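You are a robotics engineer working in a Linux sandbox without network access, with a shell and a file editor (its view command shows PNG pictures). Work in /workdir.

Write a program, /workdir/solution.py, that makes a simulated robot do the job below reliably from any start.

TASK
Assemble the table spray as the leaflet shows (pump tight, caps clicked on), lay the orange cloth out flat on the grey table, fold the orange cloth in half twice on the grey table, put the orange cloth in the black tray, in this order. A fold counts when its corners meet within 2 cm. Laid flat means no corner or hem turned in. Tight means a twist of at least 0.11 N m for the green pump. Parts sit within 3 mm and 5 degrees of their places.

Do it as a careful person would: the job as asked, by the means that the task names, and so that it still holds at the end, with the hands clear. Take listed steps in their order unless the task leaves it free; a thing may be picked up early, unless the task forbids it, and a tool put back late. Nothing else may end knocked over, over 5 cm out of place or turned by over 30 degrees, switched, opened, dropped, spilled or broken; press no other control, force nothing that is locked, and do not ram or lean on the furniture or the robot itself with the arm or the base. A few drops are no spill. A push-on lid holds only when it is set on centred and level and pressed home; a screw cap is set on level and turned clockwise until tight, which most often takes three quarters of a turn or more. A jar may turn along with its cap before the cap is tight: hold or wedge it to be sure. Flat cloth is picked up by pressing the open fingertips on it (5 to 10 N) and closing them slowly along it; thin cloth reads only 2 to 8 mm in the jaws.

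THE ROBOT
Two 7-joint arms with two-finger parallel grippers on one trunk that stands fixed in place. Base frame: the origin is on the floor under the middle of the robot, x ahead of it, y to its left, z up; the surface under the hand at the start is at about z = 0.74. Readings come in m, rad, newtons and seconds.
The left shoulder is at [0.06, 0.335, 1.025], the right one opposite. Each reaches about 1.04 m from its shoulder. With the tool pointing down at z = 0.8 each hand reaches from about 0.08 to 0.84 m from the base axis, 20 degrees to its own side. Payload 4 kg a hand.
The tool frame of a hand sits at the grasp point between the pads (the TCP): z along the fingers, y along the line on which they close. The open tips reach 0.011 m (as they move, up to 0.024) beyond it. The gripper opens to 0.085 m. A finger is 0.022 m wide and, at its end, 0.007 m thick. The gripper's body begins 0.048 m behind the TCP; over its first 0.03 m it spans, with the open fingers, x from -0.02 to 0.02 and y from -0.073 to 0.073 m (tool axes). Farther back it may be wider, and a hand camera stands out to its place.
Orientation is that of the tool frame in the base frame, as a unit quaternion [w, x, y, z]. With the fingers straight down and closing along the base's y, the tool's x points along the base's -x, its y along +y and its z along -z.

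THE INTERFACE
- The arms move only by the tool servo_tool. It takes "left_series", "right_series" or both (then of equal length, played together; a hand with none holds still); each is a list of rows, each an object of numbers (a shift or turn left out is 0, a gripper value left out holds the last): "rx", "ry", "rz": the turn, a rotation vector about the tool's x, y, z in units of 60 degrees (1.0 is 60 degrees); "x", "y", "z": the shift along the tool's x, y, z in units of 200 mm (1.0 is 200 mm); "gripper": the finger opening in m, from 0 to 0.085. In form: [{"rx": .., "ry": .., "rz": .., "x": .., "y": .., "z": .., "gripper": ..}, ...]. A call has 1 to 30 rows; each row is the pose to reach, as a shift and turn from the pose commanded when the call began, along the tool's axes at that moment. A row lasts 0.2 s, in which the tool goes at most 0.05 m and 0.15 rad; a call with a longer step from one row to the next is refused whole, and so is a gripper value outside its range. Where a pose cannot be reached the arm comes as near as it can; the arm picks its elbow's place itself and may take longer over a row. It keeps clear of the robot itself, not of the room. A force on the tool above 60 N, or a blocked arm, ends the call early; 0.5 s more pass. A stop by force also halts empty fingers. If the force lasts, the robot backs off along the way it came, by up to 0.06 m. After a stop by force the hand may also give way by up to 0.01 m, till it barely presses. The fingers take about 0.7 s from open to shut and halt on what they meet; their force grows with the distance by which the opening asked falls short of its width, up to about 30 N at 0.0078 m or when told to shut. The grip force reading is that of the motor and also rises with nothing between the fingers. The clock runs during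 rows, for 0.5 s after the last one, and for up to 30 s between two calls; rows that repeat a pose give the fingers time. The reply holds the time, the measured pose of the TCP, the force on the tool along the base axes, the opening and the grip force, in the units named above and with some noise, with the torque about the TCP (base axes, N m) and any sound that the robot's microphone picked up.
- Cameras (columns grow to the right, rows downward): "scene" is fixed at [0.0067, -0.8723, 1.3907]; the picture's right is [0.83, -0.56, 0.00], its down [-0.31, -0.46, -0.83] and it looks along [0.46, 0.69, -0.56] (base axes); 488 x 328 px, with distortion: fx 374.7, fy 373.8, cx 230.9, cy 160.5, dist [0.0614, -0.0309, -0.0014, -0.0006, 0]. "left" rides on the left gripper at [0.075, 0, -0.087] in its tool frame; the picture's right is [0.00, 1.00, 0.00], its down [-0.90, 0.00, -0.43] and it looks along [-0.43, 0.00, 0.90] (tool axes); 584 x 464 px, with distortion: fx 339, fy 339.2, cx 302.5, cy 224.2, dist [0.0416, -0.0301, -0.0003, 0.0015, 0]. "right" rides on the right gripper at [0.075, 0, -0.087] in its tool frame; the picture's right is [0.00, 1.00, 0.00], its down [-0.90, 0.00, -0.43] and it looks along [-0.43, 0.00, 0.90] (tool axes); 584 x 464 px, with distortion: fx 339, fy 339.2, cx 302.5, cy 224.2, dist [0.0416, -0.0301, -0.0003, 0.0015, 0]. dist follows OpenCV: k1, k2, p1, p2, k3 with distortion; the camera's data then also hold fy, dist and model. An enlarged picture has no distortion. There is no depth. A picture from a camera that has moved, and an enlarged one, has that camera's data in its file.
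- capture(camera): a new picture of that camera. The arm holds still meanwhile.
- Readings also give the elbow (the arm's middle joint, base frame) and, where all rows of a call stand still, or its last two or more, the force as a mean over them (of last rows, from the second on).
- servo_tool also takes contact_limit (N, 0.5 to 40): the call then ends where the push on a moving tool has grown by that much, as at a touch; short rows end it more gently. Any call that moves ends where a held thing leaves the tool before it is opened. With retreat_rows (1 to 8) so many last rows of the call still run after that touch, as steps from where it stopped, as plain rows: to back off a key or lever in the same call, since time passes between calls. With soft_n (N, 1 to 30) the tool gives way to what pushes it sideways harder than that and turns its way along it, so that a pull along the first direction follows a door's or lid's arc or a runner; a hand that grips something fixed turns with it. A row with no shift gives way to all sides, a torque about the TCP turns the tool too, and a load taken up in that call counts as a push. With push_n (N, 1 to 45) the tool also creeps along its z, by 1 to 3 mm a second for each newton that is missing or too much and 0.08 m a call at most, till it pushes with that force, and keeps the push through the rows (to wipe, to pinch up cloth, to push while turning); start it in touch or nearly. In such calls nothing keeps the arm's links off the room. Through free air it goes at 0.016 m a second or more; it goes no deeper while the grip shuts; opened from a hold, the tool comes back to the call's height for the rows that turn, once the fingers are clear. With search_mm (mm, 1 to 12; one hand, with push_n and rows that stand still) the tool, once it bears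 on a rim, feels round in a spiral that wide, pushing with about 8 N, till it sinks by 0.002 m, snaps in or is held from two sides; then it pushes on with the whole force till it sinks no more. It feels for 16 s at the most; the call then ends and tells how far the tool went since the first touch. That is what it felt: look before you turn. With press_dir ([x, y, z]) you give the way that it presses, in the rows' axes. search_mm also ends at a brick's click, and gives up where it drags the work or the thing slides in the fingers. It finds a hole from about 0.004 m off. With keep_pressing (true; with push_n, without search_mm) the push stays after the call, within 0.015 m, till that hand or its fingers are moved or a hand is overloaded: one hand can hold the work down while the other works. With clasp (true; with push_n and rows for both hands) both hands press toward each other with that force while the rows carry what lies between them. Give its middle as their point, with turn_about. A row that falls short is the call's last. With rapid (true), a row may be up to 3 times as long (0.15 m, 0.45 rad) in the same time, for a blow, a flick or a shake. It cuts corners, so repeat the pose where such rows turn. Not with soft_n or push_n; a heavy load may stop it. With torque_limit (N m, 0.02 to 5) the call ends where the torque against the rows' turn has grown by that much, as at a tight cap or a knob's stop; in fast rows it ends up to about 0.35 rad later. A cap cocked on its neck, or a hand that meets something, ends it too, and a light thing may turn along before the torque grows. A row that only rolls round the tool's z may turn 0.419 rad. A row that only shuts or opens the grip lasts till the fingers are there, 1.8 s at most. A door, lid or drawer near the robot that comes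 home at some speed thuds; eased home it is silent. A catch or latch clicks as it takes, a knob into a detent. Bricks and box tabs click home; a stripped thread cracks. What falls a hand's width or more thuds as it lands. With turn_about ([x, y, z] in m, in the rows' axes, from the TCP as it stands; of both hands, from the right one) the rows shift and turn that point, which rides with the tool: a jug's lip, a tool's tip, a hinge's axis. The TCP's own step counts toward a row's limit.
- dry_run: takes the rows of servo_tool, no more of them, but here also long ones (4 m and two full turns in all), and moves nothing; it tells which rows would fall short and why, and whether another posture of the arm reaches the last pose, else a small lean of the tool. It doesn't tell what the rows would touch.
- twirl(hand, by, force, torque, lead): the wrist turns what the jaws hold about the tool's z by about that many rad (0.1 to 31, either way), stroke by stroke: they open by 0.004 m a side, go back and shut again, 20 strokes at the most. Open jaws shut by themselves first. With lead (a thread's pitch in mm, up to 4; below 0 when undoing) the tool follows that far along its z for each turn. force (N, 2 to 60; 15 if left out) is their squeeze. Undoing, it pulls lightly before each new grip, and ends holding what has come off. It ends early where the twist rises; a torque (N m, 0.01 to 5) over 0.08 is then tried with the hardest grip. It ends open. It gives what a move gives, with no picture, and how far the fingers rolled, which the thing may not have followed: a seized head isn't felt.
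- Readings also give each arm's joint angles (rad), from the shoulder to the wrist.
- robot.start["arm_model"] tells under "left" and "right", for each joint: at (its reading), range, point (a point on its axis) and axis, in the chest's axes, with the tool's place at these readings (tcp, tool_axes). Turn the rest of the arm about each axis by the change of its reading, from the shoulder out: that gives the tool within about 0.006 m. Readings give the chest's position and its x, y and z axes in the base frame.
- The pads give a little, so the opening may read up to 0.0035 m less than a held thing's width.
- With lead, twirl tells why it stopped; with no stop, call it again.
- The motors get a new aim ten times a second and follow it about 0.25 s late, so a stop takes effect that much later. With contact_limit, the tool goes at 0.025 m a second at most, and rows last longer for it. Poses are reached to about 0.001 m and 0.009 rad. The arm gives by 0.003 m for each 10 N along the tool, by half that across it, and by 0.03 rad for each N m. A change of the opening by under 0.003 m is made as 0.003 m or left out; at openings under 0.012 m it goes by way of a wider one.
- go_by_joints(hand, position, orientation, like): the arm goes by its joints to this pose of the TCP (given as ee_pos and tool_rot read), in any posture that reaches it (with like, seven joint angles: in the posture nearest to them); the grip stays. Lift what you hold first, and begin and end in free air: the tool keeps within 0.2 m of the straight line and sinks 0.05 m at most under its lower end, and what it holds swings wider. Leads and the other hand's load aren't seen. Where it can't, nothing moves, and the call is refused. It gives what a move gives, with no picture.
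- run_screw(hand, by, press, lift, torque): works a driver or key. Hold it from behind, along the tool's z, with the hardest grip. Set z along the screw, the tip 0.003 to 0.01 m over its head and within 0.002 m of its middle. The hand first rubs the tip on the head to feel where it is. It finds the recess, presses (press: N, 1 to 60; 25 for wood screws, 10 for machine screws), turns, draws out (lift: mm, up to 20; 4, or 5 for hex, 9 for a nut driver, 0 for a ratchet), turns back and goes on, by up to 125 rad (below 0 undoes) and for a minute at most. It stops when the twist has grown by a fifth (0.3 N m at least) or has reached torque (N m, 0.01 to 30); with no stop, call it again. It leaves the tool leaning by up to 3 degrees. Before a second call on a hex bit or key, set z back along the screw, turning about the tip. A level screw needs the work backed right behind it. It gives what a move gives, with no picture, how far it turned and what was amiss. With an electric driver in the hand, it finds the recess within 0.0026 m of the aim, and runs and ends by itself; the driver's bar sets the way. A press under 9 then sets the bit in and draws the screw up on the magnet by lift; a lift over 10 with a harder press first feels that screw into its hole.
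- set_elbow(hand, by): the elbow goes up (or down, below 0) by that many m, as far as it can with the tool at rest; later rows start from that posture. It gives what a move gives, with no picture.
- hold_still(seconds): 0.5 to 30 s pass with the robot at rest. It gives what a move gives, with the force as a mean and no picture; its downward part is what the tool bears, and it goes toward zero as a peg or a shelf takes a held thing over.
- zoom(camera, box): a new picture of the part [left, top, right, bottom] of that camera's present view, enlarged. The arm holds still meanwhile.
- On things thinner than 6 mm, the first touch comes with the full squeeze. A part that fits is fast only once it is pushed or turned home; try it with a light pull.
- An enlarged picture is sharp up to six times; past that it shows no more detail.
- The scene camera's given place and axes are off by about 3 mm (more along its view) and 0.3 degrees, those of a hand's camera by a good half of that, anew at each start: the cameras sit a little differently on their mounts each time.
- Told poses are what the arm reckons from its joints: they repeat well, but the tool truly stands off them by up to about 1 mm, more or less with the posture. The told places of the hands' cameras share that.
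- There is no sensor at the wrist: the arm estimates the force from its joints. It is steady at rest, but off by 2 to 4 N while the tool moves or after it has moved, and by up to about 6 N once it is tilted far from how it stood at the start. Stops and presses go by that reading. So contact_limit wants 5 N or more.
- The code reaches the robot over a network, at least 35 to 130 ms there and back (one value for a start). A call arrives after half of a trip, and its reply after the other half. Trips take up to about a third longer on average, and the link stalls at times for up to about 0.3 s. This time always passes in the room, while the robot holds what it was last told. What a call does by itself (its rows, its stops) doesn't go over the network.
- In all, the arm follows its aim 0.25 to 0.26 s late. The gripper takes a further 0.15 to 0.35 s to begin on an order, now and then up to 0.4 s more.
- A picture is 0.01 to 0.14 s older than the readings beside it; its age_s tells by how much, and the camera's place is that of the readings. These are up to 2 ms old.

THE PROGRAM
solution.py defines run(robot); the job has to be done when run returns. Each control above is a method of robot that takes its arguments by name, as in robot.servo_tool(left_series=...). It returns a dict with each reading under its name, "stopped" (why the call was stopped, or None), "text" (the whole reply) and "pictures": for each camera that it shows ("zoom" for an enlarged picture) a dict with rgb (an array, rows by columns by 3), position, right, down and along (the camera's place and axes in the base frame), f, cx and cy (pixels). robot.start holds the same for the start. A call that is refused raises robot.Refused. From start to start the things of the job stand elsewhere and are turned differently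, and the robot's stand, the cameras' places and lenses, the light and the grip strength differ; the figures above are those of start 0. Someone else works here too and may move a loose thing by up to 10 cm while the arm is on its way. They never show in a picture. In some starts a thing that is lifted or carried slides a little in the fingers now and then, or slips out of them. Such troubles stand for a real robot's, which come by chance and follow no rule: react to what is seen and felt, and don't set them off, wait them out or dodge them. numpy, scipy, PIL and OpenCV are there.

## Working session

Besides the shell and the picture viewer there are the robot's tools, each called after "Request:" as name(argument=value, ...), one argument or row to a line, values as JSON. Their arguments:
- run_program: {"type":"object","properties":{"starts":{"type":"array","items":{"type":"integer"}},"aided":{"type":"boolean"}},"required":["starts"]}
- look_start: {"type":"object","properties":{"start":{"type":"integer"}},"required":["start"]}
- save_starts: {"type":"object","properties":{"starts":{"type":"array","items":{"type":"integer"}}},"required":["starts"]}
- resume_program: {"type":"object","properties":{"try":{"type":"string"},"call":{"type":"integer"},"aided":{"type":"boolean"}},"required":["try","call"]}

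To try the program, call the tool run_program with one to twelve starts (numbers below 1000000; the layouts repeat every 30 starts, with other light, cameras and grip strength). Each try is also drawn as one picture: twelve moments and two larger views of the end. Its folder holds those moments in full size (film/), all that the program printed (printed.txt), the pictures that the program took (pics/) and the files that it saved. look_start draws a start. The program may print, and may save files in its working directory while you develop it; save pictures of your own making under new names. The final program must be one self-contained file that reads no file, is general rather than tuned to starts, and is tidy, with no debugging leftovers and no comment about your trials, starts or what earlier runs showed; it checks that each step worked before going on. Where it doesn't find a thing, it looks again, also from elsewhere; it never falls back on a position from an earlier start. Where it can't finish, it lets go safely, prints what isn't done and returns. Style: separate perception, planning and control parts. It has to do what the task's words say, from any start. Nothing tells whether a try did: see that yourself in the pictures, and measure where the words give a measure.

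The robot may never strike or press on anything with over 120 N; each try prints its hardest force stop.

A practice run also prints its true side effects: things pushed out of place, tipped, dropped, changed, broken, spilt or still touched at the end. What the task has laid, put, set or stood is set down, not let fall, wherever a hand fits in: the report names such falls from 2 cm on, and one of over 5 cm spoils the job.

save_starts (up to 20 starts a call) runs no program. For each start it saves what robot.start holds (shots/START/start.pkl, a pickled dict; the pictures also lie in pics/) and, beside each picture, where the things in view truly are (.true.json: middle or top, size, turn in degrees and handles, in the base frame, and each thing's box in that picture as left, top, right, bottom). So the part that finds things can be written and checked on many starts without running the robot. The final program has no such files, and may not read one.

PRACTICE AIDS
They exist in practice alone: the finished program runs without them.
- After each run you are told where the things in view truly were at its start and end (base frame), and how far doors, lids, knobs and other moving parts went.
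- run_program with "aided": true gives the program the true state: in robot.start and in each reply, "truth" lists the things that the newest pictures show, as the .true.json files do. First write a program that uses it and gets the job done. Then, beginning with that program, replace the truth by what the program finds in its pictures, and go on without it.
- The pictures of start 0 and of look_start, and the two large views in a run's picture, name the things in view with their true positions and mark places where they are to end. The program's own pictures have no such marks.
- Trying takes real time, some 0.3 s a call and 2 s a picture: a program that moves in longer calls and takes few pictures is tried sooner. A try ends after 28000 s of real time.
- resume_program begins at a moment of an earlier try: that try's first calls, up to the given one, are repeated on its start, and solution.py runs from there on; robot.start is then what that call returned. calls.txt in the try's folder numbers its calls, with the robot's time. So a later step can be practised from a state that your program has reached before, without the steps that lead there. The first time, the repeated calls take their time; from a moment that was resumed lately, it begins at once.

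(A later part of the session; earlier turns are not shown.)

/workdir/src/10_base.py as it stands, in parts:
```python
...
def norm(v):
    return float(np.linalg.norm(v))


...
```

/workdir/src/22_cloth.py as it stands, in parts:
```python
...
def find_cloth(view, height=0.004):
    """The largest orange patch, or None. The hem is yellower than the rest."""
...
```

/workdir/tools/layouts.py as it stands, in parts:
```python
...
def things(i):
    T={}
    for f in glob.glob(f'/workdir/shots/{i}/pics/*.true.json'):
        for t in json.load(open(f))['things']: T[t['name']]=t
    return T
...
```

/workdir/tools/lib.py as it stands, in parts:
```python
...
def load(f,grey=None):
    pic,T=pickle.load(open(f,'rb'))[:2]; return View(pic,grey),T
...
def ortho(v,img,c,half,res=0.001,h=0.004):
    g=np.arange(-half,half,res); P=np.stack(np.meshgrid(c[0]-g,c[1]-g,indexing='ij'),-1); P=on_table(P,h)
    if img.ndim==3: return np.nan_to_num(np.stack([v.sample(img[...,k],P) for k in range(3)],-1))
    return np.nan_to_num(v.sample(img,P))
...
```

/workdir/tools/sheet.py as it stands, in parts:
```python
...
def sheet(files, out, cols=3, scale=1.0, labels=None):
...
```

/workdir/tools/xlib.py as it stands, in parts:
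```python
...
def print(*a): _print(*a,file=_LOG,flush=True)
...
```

```bash
cd /workdir && cat src/43_assembly.py; for f in common rec clothrec asm1 cyc1 turn1 turn2 starts; do echo "#### $f"; cat dev/$f.py; done
```

```text
class Assembly:
    """Puts the ring, the pump, the button and the cover on the bottle."""

    def __init__(self, arms, room):
        self.arms, self.room = arms, room
        self.hold = None                          # the right hand's pose while it has the bottle
        self.squint = np.zeros(2)                 # the left camera's error, in axes that turn with the hand
        self.top = BOTTLE                         # the part whose mark shows on the bottle
        self.seated = None                        # the left hand's pose once the part in it is on its seat
        self.tilt = 0.0                           # of the left hand against the part in it

    # ---- looking

    def sight(self, part, xy, height, yaw):
        """The exact place of the part's mark, if it is near xy."""
        for _ in range(3):
            self.arms.go_alone("left", sight_pose(xy, height, yaw))
            view = self.arms.capture("left")
            clearness, seen = find_part([view], part, xy - 0.05, xy + 0.05, height=height)
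            if clearness < FAINT_MARK:
                return None
            if norm(seen - view.origin[:2]) < 0.0055:
                seen = centre_mark(self.arms.zoom("left", view, on_table([seen], height), 50), part, seen, height)
                return None if seen is None else seen - self.squint @ [heading(yaw), heading(yaw + 90)]
            xy = seen
        return None

    def still_there(self, side, part, xy, height):
        """A last glance before the hand goes down."""
        view = self.arms.capture(side)
        (here, _), (around, seen) = (find_part([view], part, xy - span, xy + span, height=height) for span in (0.005, 0.04))
        log("GLANCE", side, part.name, round(here, 2), round(around, 2), mm(seen - xy))
        return around > 0.5 * FAINT_MARK and (here > 0.85 * around or norm(seen - xy) < 0.012)

    @property
    def top_height(self):
        return self.top.seat + self.top.mark_height

    def find_bottle(self, yaw=None):
        """Measures where the bottle stands, and looks round if it has gone."""
        room = self.room
        for attempt in range(4):
            way = yaw if yaw is not None else plan_attitude(
                lambda yaw, _: [sight_pose(room.places[BOTTLE], self.top_height, yaw)], 0.04, room.solids(), self.hold)[1]
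            xy = self.sight(self.top, room.places[BOTTLE], self.top_height, way)
            if xy is not None:
                room.note(BOTTLE, xy)
                return xy
            self.look_round(BOTTLE, attempt)
        raise Trouble("the bottle is not to be seen standing")

    def calibrate(self):
        """Measures the bottle from two opposite sides; half the difference is the camera's error."""
        room = self.room
        for _ in range(3):
            yaw = plan_attitude(lambda yaw, _: [sight_pose(room.places[BOTTLE], BOTTLE.height, yaw + turn)
                                                for turn in (0.0, 180.0)], 0.085, room.solids())[1]
            first, second = self.find_bottle(yaw), self.find_bottle(yaw + 180.0)
            if norm(first - second) < 0.011:
                self.squint = np.array([heading(yaw), heading(yaw + 90)]) @ (first - second) / 2
                return room.note(BOTTLE, (first + second) / 2)
        raise Trouble("the camera's pictures do not agree")

    def look_round(self, missed, attempt):
        """Finds the loose things anew, each time from other places; every other time, not where one was missed."""
        self.let_bottle_go()
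        room, views = self.room, look_down(self.arms, ["left"], VIEW_SHIFTS[attempt % len(VIEW_SHIFTS)])["left"]
        for part, xy in list(room.places.items()):
            mark = (self.top, self.top_height) if part is BOTTLE else (part, None)
            note_part(room, views, part, *mark, ruled_out=[xy] if part is missed and attempt % 2 else [])

    # ---- the bottle

    def shift_bottle(self, spot, yaw):
        """Carries the bottle to the spot, so near the table that it would stay upright if it slipped."""
        arms, room = self.arms, self.room
        grasp = grip_pose(BOTTLE, room.places[BOTTLE], room.bottle_height - BOTTLE.height, yaw)
        goal = grasp.shifted(np.r_[spot - room.places[BOTTLE], 0.0])
        if self.close_on(self.top, room.places[BOTTLE], self.top_height, grasp, 0.062):
            arms.move("left", grasp.raised(0.004), speed=0.004)
            arms.move("left", goal.raised(0.004), speed=0.012, contact_limit=8)
            arms.move("left", arms.pose("left").at_z(goal.p[2] - 0.002), speed=0.002, contact_limit=5)
            room.note(BOTTLE, arms.pose("left").p[:2])
        arms.grip("left", 0.062)
        arms.move("left", arms.pose("left").raised(0.07), speed=GENTLE)
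        self.find_bottle()

    def hold_bottle(self):
        arms, room = self.arms, self.room
        for _ in range(4):
            margin, pose = plan_hold(room.places[BOTTLE], room)
            log("HOLD", margin, bearing(pose.lean), norm(pose.lean))
            if margin < -0.004:
                break
            arms.go_alone("right", pose.raised(room.bottle_height + 0.012), 0.085)
            if self.still_there("right", self.top, room.places[BOTTLE], self.top_height):
                if not arms.move("right", pose, speed=0.015, contact_limit=12)["stopped"]:
                    arms.stand(["right"], [0.056, 0.05, 0.046, 0.042, 0.0, 0.0])
                self.hold = pose
                arms.busy.add("right")
                if self.gripping("right", BOTTLE):
                    return
                self.let_bottle_go()
            self.find_bottle()
        raise Trouble("the bottle cannot be held")

    def let_bottle_go(self):
        if self.hold is not None:
            self.arms.go({"left": parked("left")})
            self.arms.grip("right", 0.085)
            self.arms.move("right", self.hold.raised(self.room.bottle_height + 0.012), speed=GENTLE)
            self.hold = None
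            self.arms.busy.clear()

    # ---- the parts

    def gripping(self, side, part):
        return -0.0045 < self.arms.opening(side) - 2 * part.radius < 0.0015

    def close_on(self, part, xy, height, grasp, opening):
        """Goes down round the part whose mark is at xy and that height, and shuts the fingers."""
        arms = self.arms
        arms.go_alone("left", grasp.raised(0.06), opening)
        if not self.still_there("left", part, xy, height):
            return False
        for _ in range(2):
            if arms.miss("left", grasp) > 0.002:
                arms.move("left", grasp, speed=SLOW, contact_limit=7)
        if arms.miss("left", grasp) > 0.002:
            return False
        arms.settle("left", grasp)
        return arms.grip("left", 0.0) > 0.008

    def take(self, part):
        arms, room = self.arms, self.room
        for attempt in range(6):
            margin, yaw, tilt = plan_pick(part, room, self.hold)
            if margin < min(0.006, plan_pick(part, room, None)[0]):
                self.let_bottle_go()
                margin, yaw, tilt = plan_pick(part, room, None)
            log("PICK", part.name, margin, yaw, tilt)
            xy = self.sight(part, room.places[part], part.stands + part.mark_height, yaw)
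            if xy is None:
                self.look_round(part, attempt)
                continue
            room.note(part, xy)
            grasp = grip_pose(part, xy, part.stands, yaw, tilt)
            if self.close_on(part, xy, part.stands + part.mark_height, grasp, open_for(part)) and self.gripping("left", part):
                arms.move("left", grasp.raised(0.095 if part is PUMP else 0.01), speed=0.012)
                if self.gripping("left", part):
                    del room.places[part]
                    self.tilt = tilt
                    return
            arms.grip("left", open_for(part))
        raise Trouble(f"the {part.name} cannot be taken")

    def bring(self, part):
        """Lowers the part onto the bottle till it bears; tells whether it is still in the hand."""
        arms, room = self.arms, self.room
        for _ in range(4):
            if self.hold is None:
                self.find_bottle()
                self.hold_bottle()
            yaw = plan_fitting(part, room, self.hold, self.tilt)
            xy = self.find_bottle(yaw)
            if self.hold is not None:
                above = grip_pose(part, xy, room.bottle_height + 0.008, yaw, self.tilt)
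                self.seated = grip_pose(part, xy, part.seat, yaw, self.tilt)
                arms.move("left", above.at_z(max(arms.pose("left").p[2], above.p[2])), above, speed=GENTLE)
                arms.settle("left", above, 0.0003)
                HOOK("above", part)
                if self.gripping("left", part):
                    arms.move("left", self.seated, speed=0.004, contact_limit=6)
                HOOK("bears", part)
                return self.gripping("left", part)
        raise Trouble("the bottle does not stay in the hand")

    def short_of_seat(self):
        return self.arms.pose("left").p[2] - self.seated.p[2]

    def push(self, force, rows=8, **options):
        down = [float(value) for value in self.arms.pose("left").axes.T @ -UP]
        self.arms.stand(["left"], [0.0] * rows, push_n=force, press_dir=down, **options)

    def feel_in(self, force, enough):
        """Feels for the way in, in ever wider spirals, till the part is that near its seat."""
        for width in (3, 6):
            if self.short_of_seat() > enough:
                self.push(force, 3, search_mm=width)

    def leave(self, part):
        self.arms.grip("left", 2 * part.radius + 0.012)
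        self.arms.move("left", self.arms.pose("left").raised(0.06), speed=GENTLE)
        self.room.bottle_height = max(self.room.bottle_height, part.seat + part.height)
        HOOK("left", part)

    def slip_on(self, part):
        self.feel_in(5, 0.003)
        self.leave(part)
        return True

    def twirl(self, by, torque):
        """Turns the pump; tells whether the twist rose to that torque."""
        reply = self.arms.call("twirl", hand="left", by=by, force=15.0, torque=torque, lead=math.copysign(3.0, by))
        return "twist" in (reply["stopped"] or "")

    def screw_on(self, part):
        self.feel_in(6, 0.0095)
        tight = any(self.twirl(16.0, 0.16) for _ in range(2))
        if tight:
            self.twirl(0.5, 0.25)
        self.leave(part)
        return tight

    def clicked(self):
        return any("snap" in sound or "click" in sound for sound in self.arms.sounds)

    def click_on(self, part):
        """Pushes the cap home; if no click is heard, presses it with the fingertips and feels how high it stands."""
        arms = self.arms
        arms.sounds.clear()
        self.push(14)
        if not self.clicked():
            self.push(22)
            self.feel_in(22, 0.0025)
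        self.leave(part)
        if self.clicked():
            return True
        top = fingertips(self.room.places[BOTTLE], part.seat + part.height, self.seated.yaw)
        arms.grip("left", 0.0)
        arms.move("left", top.raised(0.015), top.raised(-0.003), speed=0.004, contact_limit=6)
        pressed = arms.pose("left").p[2] > top.p[2] - 0.002
        if pressed:
            self.push(28, 10)
        home = pressed and abs(arms.pose("left").p[2] - top.p[2]) < 0.002
        arms.move("left", self.seated.raised(0.06), speed=GENTLE, grip=open_for(part))
        return home

    def gap_below(self, part):
        """How far the part stands off its seat, by comparison with the ring; None if it is not on the bottle."""
        xy = self.room.places[BOTTLE]
        if part is BUTTON:                        # it shows only from above
            return 0.0 if self.still_there("left", part, xy, part.seat + part.height) else None
        view = self.arms.capture("right")
        gap, ring_gap = gap_below(view, part, xy), gap_below(view, RING, xy)
        log("RAWGAP", gap, ring_gap)
        return None if None in (gap, ring_gap) else gap - min(ring_gap, 0.007)

    def take_again(self, part, gap):
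        """Grips a part that sits on the bottle but is not fast; a pump that went on askew is undone."""
        arms = self.arms
        arms.move("left", self.seated.raised(0.05), self.seated.raised(gap), speed=SLOW, grip=open_for(part))
        arms.grip("left", 0.0)
        if part is PUMP and gap > 0.002:
            self.twirl(-8.0, 0.3)
            arms.grip("left", 0.0)
            self.push(5)

    def mount(self, part, fasten):
        """Fits the part and checks it; one that got lost on the way is looked for on the table."""
        for attempt in range(3):
            place = self.room.places[part]
            self.take(part)
            for _ in range(3 if self.bring(part) else 0):
                fast, gap = fasten(part), self.gap_below(part)
                log("GAP", part.name, fast, gap)
                if gap is None:
                    break
                if fast and gap < 0.0025:
                    return
                self.take_again(part, gap)
            self.arms.grip("left", open_for(part))
            self.room.places[part] = place
            self.look_round(part, attempt)
        raise Trouble(f"the {part.name} does not go on")

    def run(self):
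        self.calibrate()
        station = plan_station(self.room)
        if station is not None:
            self.shift_bottle(*station)
        for part, fasten in ((RING, self.slip_on), (PUMP, self.screw_on), (BUTTON, self.click_on), (COVER, self.click_on)):
            self.mount(part, fasten)
            if part in (PUMP, COVER):
                self.top = part
        self.let_bottle_go()
        self.find_bottle()

    def set_aside(self, mat):
        """Takes the finished spray out of the cloth's way."""
        def worth(spot):
            return min(spot[1] - mat.y, 0.33) - 0.05 * norm(spot - self.room.places[BOTTLE])

        for _ in range(2):
            plan = next(plan_shift(self.room, worth), None) if worth(self.room.places[BOTTLE]) < 0.27 else None
            if plan is not None and worth(plan[0]) > worth(self.room.places[BOTTLE]) + 0.02:
                self.shift_bottle(*plan)

#### common
import pickle, time
_LOG=open('log.txt','w')
def log(*a): print(*a,file=_LOG,flush=True)
TRUTH={}
np.set_printoptions(precision=4,suppress=True,linewidth=200)
def start_id(robot):
    p=np.array(robot.start['left_ee_pos']+robot.start['right_ee_pos'])
    return int(np.argmin(np.abs(np.array(STARTS)-p).sum(1)))
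_call=Arms.call
_N=[0]
def _logged(self,control,**kw):
    rep=_call(self,control,**kw); _N[0]+=1
    for t in rep.get('truth') or []: TRUTH[t['name']]=t
    if control not in('capture','zoom'):
        sides=[s for s in SIDES if s+'_series' in kw or kw.get('hand')==s]
        opt={k:v for k,v in kw.items() if not k.endswith('series')}
        s=''.join(f" {h[0].upper()} {rep[h+'_ee_pos']} y{self.pose(h).yaw:.0f} l{np.round(self.pose(h).lean)} e{np.round((np.array(rep[h+'_elbow'])-elbow_place(h,self.pose(h)))*100).astype(int).tolist()} F{rep[h+'_wrist_force']} o{rep[h+'_opening']} g{rep[h+'_finger_force']:.0f}" for h in sides)
        extra={k:v for k,v in rep.items() if not k.startswith(('left_','right_','chest','left joints','right joints')) and k not in('text','truth','pictures','time_s','stopped') and not k.startswith('stopped in')}
        log(f"  [{_N[0]}] {rep['time_s']} {control[:5]} {opt or ''}{s} {(rep['stopped'] or '').replace('the force on the tool changed by as much as was asked','TOUCH').replace('stopped in row','r').split('; the commanded pose now')[0][:160]} {extra or ''}")
    return rep
Arms.call=_logged
def cl(tag=''):
    t=TRUTH['orange cloth']; log('CLOTH',tag,t['own_corners'],t['lies_open'],t['top_z']); return np.array(t['own_corners'])
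def snap(arms,cam,name,box=None):
    pic=arms.call('capture',camera=cam)['pictures'][cam] if box is None else arms.call('zoom',camera=cam,box=[int(b) for b in box])['pictures']['zoom']
    pickle.dump((pic,dict(TRUTH)),open(f'{_N[0]:03d}_{name}.pkl','wb')); return pic
def tipshot(arms,side,name,w=70):
    return snap(arms,side,name,[302-w,275-w*0.9,302+w,275+w*0.7])
def sym(side,p,closing,lean=(0,0)):
    c=[Pose(p,closing+k,np.array(lean,float)) for k in(90,-90)]
    return min(c,key=lambda q:abs(wrist_roll(side,q)))
#### rec
_cap,_zoom=Arms.capture,Arms.zoom
SAVE=[True]
def _save(v,kind):
    if SAVE[0]: pickle.dump((_PIC[0],dict(TRUTH),v.grey),open(f'{_N[0]:03d}_{kind}.pkl','wb'))
    return v
_PIC=[None]; _vinit=View.__init__
def _init(self,p,grey=None): _PIC[0]=p; _vinit(self,p,grey)
View.__init__=_init
Arms.capture=lambda s,*a,**k:_save(_cap(s,*a,**k),'cap')
Arms.zoom=lambda s,*a,**k:_save(_zoom(s,*a,**k),'zoom')
def mm(a): return np.round(np.array(a)*1000).astype(int).tolist()
def spread(tag):
    C=np.array(TRUTH['orange cloth']['own_corners']); d=(C-C.mean(0))[:,:2]
    log('SPREAD',tag,mm(d),'z',mm(C[:,2]-TABLE_Z),'max',mm(max(norm((a-b)[:2]) for a in C for b in C)),TRUTH['orange cloth']['lies_open']); return max(norm((a-b)[:2]) for a in C for b in C)
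#### clothrec
import json
_J=open('data.jsonl','w'); CTX={}; ADV=[1.0]; RELPRESS=[4.0]
def FRONTS(f): return (f,-f)
def corners(): return np.array(TRUTH['orange cloth']['own_corners'])
def rec(**k):
    t=TRUTH['orange cloth']; print(json.dumps(dict(CTX,n=_N[0],C=t['own_corners'],open=t['lies_open'],top=t['top_z'],**k),default=lambda a:np.asarray(a).tolist()),file=_J,flush=True)
def MARK(tag):
    rec(tag=tag); log('MARK',tag,mm(corners()-[0,0,TABLE_Z]),TRUTH['orange cloth']['lies_open'],TRUTH['orange cloth']['top_z'])
def SEEN(tag,c):
    q,g=c.quadrangle(); C=corners()
    rec(tag='seen'+tag,quad=q,gaps=g,area=c.area,hem=c.hem.mean(),seams=len(c.seams),whole=bool(c.whole))
    log('SEEN',tag,'sides',mm(side_lengths(q)),'gaps',mm(g),'area %.4f hem %.2f'%(c.area,c.hem.mean()),len(c.seams),c.whole,'tc',len(c.true_corners()),'| true',mm(side_lengths(C[:,:2])),TRUTH['orange cloth']['lies_open'])
def err1():
    C=corners()[:,:2]; return min(max(norm(C[0]-C[1]),norm(C[2]-C[3])),max(norm(C[0]-C[3]),norm(C[1]-C[2])))
def err2():
    C=corners()[:,:2]; return max(norm(a-b) for a in C for b in C)
#### asm1
NM=dict(zip(PARTS,("white mister bottle","yellow neck ring","green pump","spray button","blue cover")))
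def HOOK(tag,part):
    t=TRUTH.get(NM[part]); b=TRUTH.get(NM[BOTTLE])
    if t and b: log('HOOK',tag,part.name,'rel',mm(np.array(t['centre'][:2])-b['centre'][:2]),'off',mm(t['foot_top_z'][0]-TABLE_Z-part.seat),'tilt',t['tilt'],'| bottle tilt',b['tilt'])
def assemble(robot):
    arms=Arms(robot)
    room=survey(arms); log('ROOM',room.edge,room.leaflet,room.tray,{p.name:x for p,x in room.places.items()})
    A=Assembly(arms,room); A.run(); log('SQUINT',A.squint)
    mat=plan_mat(room.edge,room.fixtures()); log('MAT',mat,room.left_end); A.set_aside(mat); log('BOTTLE',room.places[BOTTLE],arms.state['time_s'])
    return arms,room,mat
#### cyc1
CYCLES=2; LIMIT=1000
def pick(rng,base,**opts): return replace(base,**{k:float(rng.choice(v)) for k,v in opts.items()})
def cycles(arms,room,mat,rng):
    W=ClothWork(arms,room,mat); axes=[heading(room.tray.angle+a) for a in (0,90,180,270)]
    late=lambda: arms.state['time_s']>LIMIT
    for k in range(CYCLES):
        if k:
            if arms.state['time_s']>LIMIT-280: return
            CTX.update(stage='undo'); W.shake_out(cloth)
        CTX.clear(); CTX.update(cycle=k,stage='lay'); cloth=W.flatten()
        f1=pick(rng,FIRST_FOLD,opening=[0.04,0.055],taut=[0,0.002],drag=[0.055,0.08],lead=[0.005])
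        CTX.update(stage='f1',knack=f1.__dict__); way=W.fold(cloth,AHEAD,f1); CTX['way']=way
        cloth=W.look(0.44); SEEN('f1',cloth); log('ERR1',mm(err1()),f1)
        if err1()>0.02: continue
        f2=pick(rng,SECOND_FOLD,opening=[0.055,0.07,0.07],press=[12,18,18],lean=[0,0,35],lead=[0.003])
        CTX.update(stage='f2',knack=f2.__dict__); way=W.fold(cloth,left_of(way),f2); CTX['way']=way
        cloth=W.look(0.32,0.01); SEEN('f2',cloth); log('ERR2',mm(err2()),f2)
        for j in range(4):
            if way is None or err2()>0.04 or late(): break
            c=cloth.quadrangle()[0].mean(0); open_=left_of(way)*np.sign(left_of(way)@(corners()[:,:2].mean(0)-c))
            kind=str(rng.choice(['spine','spinenear','open','opennear','free','freenear']+['trail']*6*int(j%2==0 and max(way@a for a in axes if a[1]<-0.6)>0.6)))
            edge={'spin':way,'trai':way,'open':open_,'free':-way}[kind[:4]]
            toward=open_ if kind[:4]!='open' else -way
            aside=0.035*np.sign(left_of(edge)@toward)*kind.endswith('near')
            st=pick(rng,STOWING,opening=[0.035,0.045],lead=[6],press=[8],inset=[0.006 if edge is way else 0.004]); st=replace(st,release=st.opening); ADV[0]=1.0; RELPRESS[0]=4.0
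            trail=float(rng.choice([0.06,0.08])) if kind=='trail' else 0.0
            CTX.update(stage='st%d'%j,knack=dict(st.__dict__,kind=kind,trail=trail),way0=way)
            if j%2: new=W.stow(cloth,edge,mat.centre,[heading(a) for a in range(0,360,45)],0.0,st,aside)
            else: new=W.stow(cloth,edge,room.tray.xy,[a for a in axes if a[1]<-0.6] if trail else axes,TRAY_FLOOR,st,aside,trail)
            if new is None: break
            way=heading(bearing(way)+bearing(new)-bearing(edge))
            CTX['way']=way; cloth=W.look(0.32,0.01); SEEN('st',cloth); log('ERRS',mm(err2()),kind,trail,st.opening)
def run(robot):
    arms,room,mat=assemble(robot)
    cycles(arms,room,mat,np.random.default_rng(int(abs(arms.state['left_ee_pos'][0]*1e4)+room.cloth.area*1e7)))
#### turn1
import os
def true_room(arms):
    arms.call('capture',camera='scene'); T=TRUTH
    import glob
    for f in sorted(glob.glob('/workdir/runs/0[12]*_start%s/*.pkl'%os.getcwd().split('start')[-1]))[:12]:
        for k,x in pickle.load(open(f,'rb'))[1].items(): T.setdefault(k,x)
    t=T['cloth tray']; e=T['grey table']['top'][0]-0.34
    l=T.get('leaflet',dict(centre=[e+0.5,T['grey table']['top'][1]+0.05],yaw=-90)); r=Room(e,T["grey table"]["top"][1]+0.6,Block(np.array(l['centre'][:2]),l['yaw']+90,LEAFLET_HALF,0.265,0.57),Block(np.array(t['top'][:2]),t['yaw'],(0.11,0.11),0.03))
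    c=np.array(T['orange cloth']['corners'])[:,:2]
    r.cloth=Cloth(resampled(np.vstack([np.linspace(a,b,30) for a,b in zip(c,np.roll(c,-1,0))])),None,None,True)
    for p,n in NM.items():
        if n in T: r.note(p,np.array(T[n]['centre'][:2]))
    if r.stand is None: r.stand=np.array(T['pump stand']['centre'][:2])
    else: r.stand=np.array(T.get('pump stand',T['green pump'])['centre'][:2])
    return r
def turn_route(E,out,F,outF,v,twist,tilt=np.zeros(2)):
    bite=v['w']-v['gap']; yaw=bearing(out)+twist; turn=nearest_turn(bearing(-outF)-bearing(out),0)
    mid=E-out*(v['w']/2-v['gap']); p0=mid-out*v['scoop']*(v['w']/2-0.004); p1=F-outF*v['flap']+out*(1-v['scoop'])*v['w']/2*0.9; X=norm(p1-p0)
    route=[fingertips(mid,0,yaw,tilt-out*v['tin'],v['w'])]
    for a in np.linspace(0,np.pi,11)[1:]:
        k=0.5*(1-np.cos(a))/2+0.5*a/np.pi
        route.append(fingertips(p0+k*(p1-p0),v['arc']*X*np.sin(a)+k*v['low'],yaw+k*turn,tilt+out*(v['lean']*min(1,1.5*k)-v['tin']*(1-k))))
    return route
def turn_over(W,cloth,open_,v):
    arms=W.arms; Q=cloth.quadrangle()[0]; opts=[]
    for sg in (1,-1):
        way=left_of(open_)*sg; (E,out,_),(F,outF,_)=side_toward(Q,way),side_toward(Q,-way); half=side_toward(Q,open_)[2]/2
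        tE=left_of(out)*np.sign(left_of(out)@open_); tF=left_of(outF)*np.sign(left_of(outF)@open_)
        if v['hands']==1:
            a=half-v['aside']; combos=[{'right':a}]
        else: a=half-v['aside']; combos=[{'right':a,'left':-a},{'right':-a,'left':a}]
        for cb in combos:
            ch={s:[turn_route(E+tE*a,out,F+tF*a,outF,v,tw,-tE*np.sign(a)*t) for tw in (90,-90) for t in ((0,) if v['hands']==1 else (0,10,20))] for s,a in cb.items()}
            m,r=best_together(ch,v['w'],W.solids); opts.append((min(m,0.004)-0.002*out[1],(m,r,out)))
    m,routes,out=best(opts)[1]; log('TURNPLAN',mm(m),out,[np.round(r[0].lean) for r in routes.values()])
    if m<-0.006: return None
    W.press_on({s:r[0] for s,r in routes.items()},v['w'],v['press'])
    ops=[*np.arange(v['w'],0.012,-0.004)[1:],0.,0.,0.,0.]
    tr={s:[arms.pose(s).shifted(np.r_[out,0]*v['scoop']*(max(o,0.008)-v['w'])/2) for o in ops] for s in routes}
    arms.play(tr,{s:ops for s in routes},push_n=v['press']); MARK('pinched')
    arms.move_all({s:r[1:6] for s,r in routes.items()},speed=0.014); MARK('hang')
    if v.get('pic'): snap(arms,'scene','top',W.box(arms.pose('right').p))
    arms.move_all({s:r[6:] for s,r in routes.items()},speed=0.012,rest=1); MARK('down')
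    if v.get('pic'): snap(arms,'scene','down',W.box(arms.pose('right').p))
    W.let_go(list(routes),v['rel']); W.place=cloth.centre-out*0.07
    return out
def report(tag,C0,way,open_):
    C=corners(); e=np.argsort(C0[:,:2]@way); low=sorted(e[:2],key=lambda i:C0[i,2]); up=sorted(e[2:],key=lambda i:-C0[i,2]); o=low+up
    d=C[o,:2]-C[o[:2],:2].mean(0); ax=np.array([way,open_]).T
    log('RESULT',tag,'max',mm(err2()),'lag',mm(d@way),'side',mm(d@open_),'z',mm(C[o,2]-TABLE_Z),'| before',mm((C0[o[1],:2]-C0[o[0],:2])@ax),mm((C0[o[3],:2]-C0[o[2],:2])@ax),'base moved',mm((C[o[:2],:2]-C0[o[:2],:2]).mean(0)@ax))
BASE=dict(hands=1,aside=0.04,w=0.04,gap=0.004,scoop=1.0,tin=4,press=8,arc=0.36,lean=0,low=0.014,flap=0.032,rel=0.07)
def open_side(cloth):
    Q=cloth.quadrangle()[0]; L=side_lengths(Q); i=int(np.argmax(L)); n=left_of(unit(Q[(i+1)%4]-Q[i]))
    return n*np.sign(n@(corners()[:,:2].mean(0)-Q.mean(0)))
#### turn2
VARS=[dict(aside=0.074,flap=0.039,w=0.05)]
K0=33; ORD=[]
def after(tag,way):
    C=corners(); o=np.argsort(C[:,2]); d=C[:,:2]-C[:,:2].mean(0)
    log('RESULT',tag,'max',mm(err2()),'3d',mm(max(norm(a-b) for a in C for b in C)),'lag',mm(d[ORD]@way),'side',mm(d[ORD]@left_of(way)),'z',mm(C[ORD,2]-TABLE_Z),'top',TRUTH['orange cloth']['top_z'])
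def run(robot):
    global ORD
    arms=Arms(robot); room=true_room(arms); W=ClothWork(arms,room,plan_mat(room.edge,room.fixtures()))
    k=(int(os.path.basename(os.getcwd())[:3])-K0)%len(VARS)
    v=dict(BASE,**VARS[k]); log('VAR',v)
    cloth=W.look(0.44); SEEN('f1',cloth); C0=corners(); open_=open_side(cloth)
    way=turn_over(W,cloth,open_,v)
    if way is None: return
    e=np.argsort(C0[:,:2]@way); ORD=sorted(e[:2],key=lambda i:C0[i,2])+sorted(e[2:],key=lambda i:-C0[i,2])
    cloth=W.look(0.32,0.01); SEEN('f2',cloth); report(VARS[k],C0,way,open_); after('f2',way)
    def side(name):
        c=cloth.centre; p=Pose(np.zeros(3),180.,AHEAD*0+np.array([0,55.])).placing(CAMERA_AT,at(c-LEFTWARD*0.25,0.12))
        snap(arms,'scene',name,View(arms.call('capture',camera='scene')['pictures']['scene']).box_round(on_table(cloth.outline),12))
    arms.go({'right':parked('right')}); side('top')
    c=cloth.quadrangle()[0].mean(0)
    for nm,a,b in (('corner',-0.05,0.05),('mid',0,0),('far',-0.04,-0.05),('spine',0.055,0.05),('spinefar',0.055,-0.05)):
        p=fingertips(c+way*a+open_*b,0.0,180.,opening=0.03)
        arms.go_alone('right',p.raised(0.05),0.03) if nm=='corner' else arms.move('right',p.raised(0.05))
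        arms.move('right',p.raised(0.015),speed=0.012); arms.stand(['right'],[0.03]*5,push_n=6); arms.move('right',p.raised(0.05),speed=0.012); after(nm,way)
    arms.go({'right':parked('right')}); side('down')
    cloth=W.look(0.32,0.01)
#### starts
STARTS=[[0.4357, 0.1471, 1.056, 0.4301, -0.1626, 1.122], [0.4827, 0.2486, 1.0714, 0.4534, -0.0777, 1.107], [0.5101, 0.3114, 1.0326, 0.4459, -0.1134, 1.1265], [0.4111, 0.2063, 1.1302, 0.4416, -0.1293, 1.0994], [0.436, 0.1458, 1.0697, 0.4083, -0.2112, 1.1283], [0.5073, 0.541, 1.0516, 0.3759, -0.0153, 1.1165], [0.4386, 0.3209, 1.1255, 0.3729, -0.048, 1.1348], [0.4682, 0.4678, 1.1005, 0.3736, -0.0389, 1.137], [0.4998, 0.2126, 1.0536, 0.4977, -0.2167, 1.0399], [0.375, 0.5025, 1.1259, 0.3764, 0.0041, 1.1246], [0.4343, 0.1503, 1.1282, 0.4177, -0.1904, 1.1059], [0.4201, 0.4487, 1.141, 0.375, -0.0307, 1.126], [0.4339, 0.4533, 1.1211, 0.3763, 0.0125, 1.0646], [0.4512, 0.3031, 1.0832, 0.3727, -0.0462, 1.1044], [0.4787, 0.3815, 1.0397, 0.447, -0.1076, 1.1148], [0.4577, 0.2939, 1.0782, 0.4437, -0.1204, 1.0891], [0.4872, 0.4594, 1.0467, 0.45, -0.0937, 1.1067], [0.388, 0.2469, 1.1361, 0.4473, -0.1073, 1.1216], [0.5027, 0.2063, 1.0488, 0.4115, -0.2062, 1.1303], [0.436, 0.1457, 1.0662, 0.4075, -0.2124, 1.1296], [0.488, 0.2391, 1.0385, 0.4512, -0.0883, 1.0843], [0.4759, 0.3911, 1.1101, 0.376, 0.0048, 1.0899], [0.4289, 0.4571, 1.1166, 0.3751, -0.0145, 1.133], [0.4885, 0.3935, 1.0915, 0.3751, -0.0285, 1.074], [0.4464, 0.3104, 1.072, 0.4548, -0.0672, 1.0361], [0.4252, 0.3396, 1.1222, 0.3738, -0.0421, 1.103], [0.4129, 0.203, 1.1121, 0.4174, -0.1925, 1.0823], [0.4374, 0.1414, 1.0854, 0.4193, -0.1887, 1.1211], [0.4126, 0.2031, 1.1179, 0.5225, -0.1482, 1.0375], [0.4131, 0.2024, 1.1214, 0.4507, -0.0914, 1.0447]]
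```

View /workdir/start0/pics/000_scene.png

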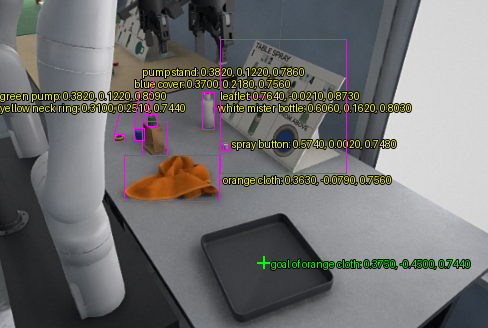

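```bash
cd /workdir && ls runs | tail -30; cat tools/lib.py tools/ed.py tools/t6.py tools/t12.py tools/t26.py tools/res.sh tools/check.py
```

```text
016_start40
016_start41
017_start38
018_start38
019_start37
020_start37
021_start37
022_start37
023_start60
024_start61
024_start62
024_start63
024_start64
024_start65
024_start66
024_start67
024_start68
024_start69
024_start70
024_start71
024_start72
025_start60
026_start5
027_start60
028_start60
029_start60
030_start60
031_start60
032_start60
033_start60
import glob,pickle,sys,os
for _f in sorted(glob.glob('/workdir/src/*.py')):
    exec(compile(open(_f).read(),_f,'exec'))
sys.path.insert(0,'/workdir/tools')
from sheet import sheet
np.set_printoptions(precision=4,suppress=True,linewidth=200)
def load(f,grey=None):
    pic,T=pickle.load(open(f,'rb'))[:2]; return View(pic,grey),T
def show(v): return np.clip(v.rgb[...,::-1]*150,0,255).astype(np.uint8).copy()
def ortho(v,img,c,half,res=0.001,h=0.004):
    g=np.arange(-half,half,res); P=np.stack(np.meshgrid(c[0]-g,c[1]-g,indexing='ij'),-1); P=on_table(P,h)
    if img.ndim==3: return np.nan_to_num(np.stack([v.sample(img[...,k],P) for k in range(3)],-1))
    return np.nan_to_num(v.sample(img,P))
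def tag(f): return f.split('runs/')[-1].replace('_start','s')[:-4]
if os.path.exists('/workdir/v/a.png'): os.remove('/workdir/v/a.png')
def sub(f,a,b,n=1):
    f='/workdir/'+f; s=open(f).read(); assert a in s,(f,a); open(f,'w').write(s.replace(a,b,n))
def cut(f,a,b,new):
    f='/workdir/'+f; s=open(f).read(); i=s.index(a); j=s.index(b,i+1) if b else len(s); open(f,'w').write(s[:i]+new+s[j:])
exec(open('/workdir/tools/lib.py').read())
from layouts import things
NM=dict(zip(PARTS,("white mister bottle","yellow neck ring","green pump","spray button","blue cover")))
def room_of(i):
    T=things(i)
    for f in glob.glob(f'runs/01[2-4]_start{i}/*.pkl')[:12]:
        for k,x in pickle.load(open(f,'rb'))[1].items():
            if k!='orange cloth': T.setdefault(k,x)
    if any(n not in T for n in [*NM.values(),'cloth tray','grey table','orange cloth']): return None
    e=T['grey table']['top'][0]-0.35
    l=T.get('leaflet',dict(centre=[e+0.5,T['grey table']['top'][1]+0.05],yaw=-90)); t=T['cloth tray']
    r=Room(e,T["grey table"]["top"][1]+0.6,Block(np.array(l['centre'][:2]),l['yaw']+90,LEAFLET_HALF,0.265,0.57),Block(np.array(t['top'][:2]),t['yaw'],(0.11,0.11),0.03))
    c=np.array(T['orange cloth']['corners'])[:,:2]; c=c.mean(0)+(c-c.mean(0))*1.15
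    r.cloth=Cloth(resampled(np.vstack([np.linspace(a,b,30) for a,b in zip(c,np.roll(c,-1,0))])),None,None,True)
    for p,n in NM.items(): r.note(p,np.array(T[n]['centre'][:2]))
    return r
if __name__=='__main__':
  for i in range(30):
    room=room_of(i)
    if room is None: print(i,'-'); continue
    import time; t=time.time(); st=plan_station(room); s=f"{i:2d} B{room.places[BOTTLE]} {st and st[0]} {time.time()-t:.1f}"
    if st: room.places[BOTTLE]=st[0]
    b=room.places[BOTTLE]
    m,pose=plan_hold(b,room)
    s+=f" hold {m*1000:+.0f} az{bearing(pose.lean):.0f} dip{90-norm(pose.lean):.0f}"
    for p in PARTS[1:]:
        a,c=plan_pick(p,room,pose),plan_pick(p,room,None)
        s+=f" | {p.name[-4:]} {a[0]*1000:+.0f}/{a[2]:.0f} {c[0]*1000:+.0f}/{c[2]:.0f}"; del room.places[p]; 
        room.bottle_height=p.seat+p.height if p is not RING else 0.127
    print(s)
__name__='x'
exec(open('/workdir/tools/t6.py').read())
import time
for i in range(30):
    room=room_of(i)
    if room is None: continue
    S=room.fixtures(); mat=plan_mat(room.edge,S); c=mat.centre; S[1]=replace(S[1],hollow=True); t=time.time()
    m,way,r=plan_fold(c,0.295,(AHEAD,-AHEAD),mat,S,FIRST_FOLD); s=f"{i:2d} e{room.edge:.2f} c{c} f1 {m*1000:+.0f} {bearing(way):.0f}"
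    c2=c-way*0.015
    for lean in (0,45):
        m,way,r=plan_fold(c2,0.147,(LEFTWARD,-LEFTWARD),mat,S,replace(SECOND_FOLD,lean=lean)); s+=f" | f2 {m*1000:+.0f} {bearing(way):.0f} {[round(norm(x[0].lean)) for x in r.values()]}"
        m,w2,r=plan_stow(c+way*0.055,way,0.145,room.tray.xy,[heading(room.tray.angle+a) for a in (0,90,180,270)],0.004,S,STOWING); s+=f" st {m*1000:+.0f} {bearing(w2):.0f}"
    print(s,'%.1f'%(time.time()-t))
exec(open('/workdir/tools/lib.py').read())
s=pickle.load(open('/workdir/shots/0/start.pkl','rb')); M=s['arm_model']
def fk(side,q):
    m=M[side]; R=np.eye(3); t=np.zeros(3); pts=[]
    for p,a,d in zip(np.array(m['point']),np.array(m['axis']),np.array(q)-m['at']):
        pts.append(R@p+t); r=Rotation.from_rotvec(a*d).as_matrix(); t=t+R@(p-r@p); R=R@r
    return R@m['tcp']+t+[0,0,1.025],R@np.array(m['tool_axes']).T,pts[3]+[0,0,1.025]
def ik(side,pose,q0):
    def res(q):
        p,R,e=fk(side,q); return np.r_[(p-pose.p)*10,Rotation.from_matrix(R.T@pose.axes).as_rotvec(),(e-elbow_place(side,pose))*0.3]
    r=least_squares(res,q0); return r.x,r.cost
if __name__=='__main__':
  for side,g in zip(SIDES,(1,-1)):
    print(M[side]['at'],np.array(M[side]['axis'])[:2])
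    for p in ((0.33,0.5,1.04),(0.40,0.55,1.04),(0.42,0.52,1.04)):
        print(side,p,*ik(side,Pose(np.array(p)*[1,g,1],180.),[0,0.3,0,1.5,0,1.4,0]))
cd /workdir; for n in "$@"; do for d in runs/${n}_*; do echo "== $d"; grep "^RESULT\|^MARK\|PLAN\|^SEEN f2\|^SEEN st\|^ERR" $d/log.txt | cut -c1-220; grep -B1 "^MARK pinched" $d/log.txt | grep -o "o0.[0-9]* g" | tr '\n' ' '; echo; done; done
import dis,builtins,os,sys,tempfile,types
src=open('/workdir/solution.py').read(); os.chdir(tempfile.mkdtemp())
code=compile(src,'solution.py','exec'); m=types.ModuleType('sol'); sys.modules['sol']=m; G=m.__dict__; exec(code,G)
attrs=set(); used=set()
def walk(c):
    for i in dis.get_instructions(c):
        if i.opname=='LOAD_GLOBAL' and i.argval not in G and not hasattr(builtins,i.argval): print('UNDEFINED',i.argval,'in',c.co_name)
    for k in c.co_consts:
        if hasattr(k,'co_code'): walk(k)
walk(code); assert 'run' in G
```

```bash
cd /workdir && cat tools/layouts.py tools/sheet.py; ls runs/024_start63 | head -30; ls -d runs/*start20 runs/*start3 runs/*start33 shots/3 shots/20 2>/dev/null; python3 - <<'E'
import pickle
s=pickle.load(open('/workdir/shots/0/start.pkl','rb')); print(s['arm_model']['left']['range']); print(s['arm_model']['right']['range'])
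exec(open('/workdir/tools/lib.py').read())
from layouts import things
for i in (3,20):
    T=things(i); print(i,{k:(v.get('centre') or v.get('top')) for k,v in T.items()}); print(T['orange cloth'])
E
```

```text
import json,glob,numpy as np
def things(i):
    T={}
    for f in glob.glob(f'/workdir/shots/{i}/pics/*.true.json'):
        for t in json.load(open(f))['things']: T[t['name']]=t
    return T
if __name__=='__main__':
  for i in range(30):
    T=things(i); e=T['grey table']['top'][0]-0.34; ty=T['grey table']['top'][1]
    s=f"{i:2d} e{e:.2f} ty{ty:+.2f}"
    L=T.get('leaflet')
    if L:
        a=np.radians(L['yaw']+90); n=np.array([np.cos(a),np.sin(a)]); t=np.array([-n[1],n[0]]); c=np.array(L['centre'][:2])-n*0.0965
        p,q=c-t*0.21,c+t*0.21; s+=f" foot({p[0]:.2f},{p[1]:+.2f})-({q[0]:.2f},{q[1]:+.2f})"
    for n,k in(('cloth tray','T'),('pump stand','S'),('white mister bottle','B'),('orange cloth','C')):
        t=T.get(n)
        if t: c=t.get('top') or t['centre']; s+=f" {k}({c[0]:.2f},{c[1]:+.2f}"+(f",{t['yaw']%90:.0f})" if k=='T' else ')')
    print(s)
import sys, numpy as np, cv2
def sheet(files, out, cols=3, scale=1.0, labels=None):
    ims=[cv2.imread(f) if isinstance(f,str) else f for f in files]
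    ims=[cv2.resize(i,None,fx=scale,fy=scale,interpolation=cv2.INTER_AREA if scale<1 else cv2.INTER_CUBIC) for i in ims]
    h=max(i.shape[0] for i in ims); w=max(i.shape[1] for i in ims)
    rows=(len(ims)+cols-1)//cols
    S=np.zeros((rows*h,cols*w,3),np.uint8)
    for k,i in enumerate(ims):
        r,c=divmod(k,cols); S[r*h:r*h+i.shape[0],c*w:c*w+i.shape[1]]=i
        lab=labels[k] if labels else (files[k].replace('/pics','')[-28:] if isinstance(files[k],str) else str(k))
        cv2.putText(S,lab,(c*w+3,r*h+14),0,0.45,(0,255,255),1)
    cv2.imwrite(out,S)
if __name__=='__main__':
    sheet(sys.argv[4:],sys.argv[1],int(sys.argv[2]),float(sys.argv[3]))
002_cap.pkl
003_cap.pkl
005_cap.pkl
006_cap.pkl
008_cap.pkl
009_cap.pkl
011_cap.pkl
012_cap.pkl
014_cap.pkl
015_cap.pkl
018_cap.pkl
019_zoom.pkl
021_cap.pkl
022_zoom.pkl
024_cap.pkl
025_zoom.pkl
027_cap.pkl
035_cap.pkl
036_zoom.pkl
039_cap.pkl
043_cap.pkl
044_zoom.pkl
052_cap.pkl
054_cap.pkl
055_zoom.pkl
057_cap.pkl
063_cap.pkl
064_zoom.pkl
072_cap.pkl
074_cap.pkl
runs/012_start3
runs/014_start20
runs/016_start33
shots/20
shots/3
[[-3.05433, 3.05433], [-2.19911, 2.19911], [-3.05433, 3.05433], [0.03491, 2.53073], [-3.05433, 3.05433], [-2.04204, 2.04204], [-3.05433, 3.05433]]
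[[-3.05433, 3.05433], [-2.19911, 2.19911], [-3.05433, 3.05433], [0.03491, 2.53073], [-3.05433, 3.05433], [-2.04204, 2.04204], [-3.05433, 3.05433]]
3 {'white mister bottle': [0.367, 0.284, 0.803], 'yellow neck ring': [0.313, 0.147, 0.744], 'green pump': [0.508, 0.28, 0.809], 'spray button': [0.467, 0.029, 0.748], 'blue cover': [0.441, 0.196, 0.756], 'orange cloth': [0.429, -0.045, 0.755], 'grey table': [0.53, -0.06, 0.74], 'cloth tray': [0.359, -0.364, 0.744], 'pump stand': [0.508, 0.28, 0.786], 'leaflet': [0.744, -0.027, 0.873], 'black tray': [0.359, -0.364, 0.755]}
{'name': 'orange cloth', 'centre': [0.429, -0.045, 0.755], 'corners': [[0.269, -0.046, 0.746], [0.328, -0.108, 0.742], [0.527, -0.143, 0.744], [0.487, 0.044, 0.745]], 'top_z': 0.792, 'own_corners': [[0.487, 0.044, 0.745], [0.511, -0.065, 0.741], [0.527, -0.143, 0.744], [0.269, -0.046, 0.746]], 'lies_open': 0.39, 'box': [37, -7, 190, 201]}
20 {'white mister bottle': [0.533, 0.333, 0.803], 'yellow neck ring': [0.457, 0.137, 0.744], 'green pump': [0.651, 0.195, 0.809], 'blue cover': [0.575, 0.154, 0.756], 'orange cloth': [0.554, -0.005, 0.755], 'grey table': [0.63, -0.01, 0.74], 'cloth tray': [0.422, -0.316, 0.744], 'pump stand': [0.651, 0.195, 0.786], 'black tray': [0.422, -0.316, 0.755]}
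{'name': 'orange cloth', 'centre': [0.554, -0.005, 0.755], 'corners': [[0.479, -0.055, 0.76], [0.616, -0.115, 0.749], [0.621, 0.075, 0.757], [0.428, 0.076, 0.744]], 'top_z': 0.785, 'own_corners': [[0.645, 0.039, 0.743], [0.599, -0.068, 0.741], [0.616, -0.115, 0.749], [0.428, 0.076, 0.744]], 'lies_open': 0.34, 'box': [4, 77, 177, 265]}
```

```bash
cd /workdir && cat > tools/t27.py <<'E'
exec(open('/workdir/tools/lib.py').read())
ims=[]
for d in ('runs/024_start63','runs/014_start20'):
    best_=None
    for f in sorted(glob.glob(d+'/*.pkl'))[:12]:
        try: v,T=load(f)
        except Exception as e: continue
        c=find_cloth(v)
        if c is None or not c.whole: continue
        dd=norm(v.origin[:2]-c.centre)
        if best_ is None or dd<best_[0]: best_=(dd,v,T,c,f)
    _,v,T,c,f=best_
    im=np.clip(ortho(v,v.rgb,c.centre,0.2,0.0008,0.01)[...,::-1]*170,0,255).astype(np.uint8).copy()
    b=None
    for g in glob.glob(d+'/*.pkl'):
        TT=pickle.load(open(g,'rb'))[1]
        if 'spray button' in TT: b=np.array(TT['spray button']['centre'][:2]); break
    print(f,c.centre,b)
    if b is not None: cv2.circle(im,tuple(int(x) for x in ((c.centre-b+0.2)/0.0008)[::-1]),10,(255,0,0),1)
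    ims.append(im)
sheet(ims,'/workdir/v/a.png',2)
E
python3 tools/t27.py; grep -i "button" runs/014_start20/printed.txt | head; ls runs/014_start20 | head -30
```

```text
002_far0left.pkl
003_far0right.pkl
005_far1left.pkl
006_far1right.pkl
008_top0left.pkl
009_top0right.pkl
011_top1left.pkl
012_top1right.pkl
014_heap.pkl
022_hangleft.pkl
023_hangright.pkl
028_freeleft.pkl
029_freeright.pkl
031_lay0.pkl
039_hangleft.pkl
040_hangright.pkl
045_freeleft.pkl
046_freeright.pkl
048_lay1.pkl
059_fold1.pkl
070_fold2.pkl
081_carry0.pkl
092_carry1.pkl
calls.txt
film
film.png
log.txt
pics
printed.txt
solution.pyTraceback (most recent call last):
  File "/workdir/tools/t27.py", line 12, in <module>
    _,v,T,c,f=best_
    ^^^^^^^^^
TypeError: cannot unpack non-iterable NoneType object
```

View /workdir/v/a.png

```text
The path /workdir/v/a.png does not exist. Please provide a valid path.
```

```bash
cd /workdir && cat > tools/t27.py <<'E'
exec(open('/workdir/tools/lib.py').read())
ims=[]
for fs,b in ((sorted(glob.glob('runs/024_start63/*.pkl'))[:12],(0.467,0.029)),(['runs/014_start20/014_heap.pkl'],None)):
    best_=None
    for f in fs:
        v,T=load(f)
        c=find_cloth(v)
        if c is None: continue
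        dd=norm(v.origin[:2]-c.centre)+(not c.whole)
        if best_ is None or dd<best_[0]: best_=(dd,v,T,c,f)
    _,v,T,c,f=best_
    im=np.clip(ortho(v,v.rgb,c.centre,0.2,0.0008,0.01)[...,::-1]*170,0,255).astype(np.uint8).copy()
    if b is None:
        for g in sorted(glob.glob('runs/014_start20/*.pkl')):
            TT=pickle.load(open(g,'rb'))[1]
            if 'spray button' in TT: b=np.array(TT['spray button']['centre'][:2]); print(g,TT['spray button']); break
    print(f,c.centre,b)
    if b is not None: cv2.circle(im,tuple(int(x) for x in ((c.centre-b+0.2)/0.0008)[::-1]),10,(255,0,0),1)
    ims.append(im)
sheet(ims,'/workdir/v/a.png',2)
E
python3 tools/t27.py
```

```text
runs/024_start63/015_cap.pkl [ 0.3979 -0.0426] (0.467, 0.029)
runs/014_start20/022_hangleft.pkl {'name': 'spray button', 'centre': [0.61, -0.004, 0.748], 'size': [0.016, 0.016, 0.017], 'yaw': -74.0, 'tilt': 0, 'foot_top_z': [0.74, 0.757]}
runs/014_start20/014_heap.pkl [ 0.537  -0.0137] [ 0.61  -0.004]
```

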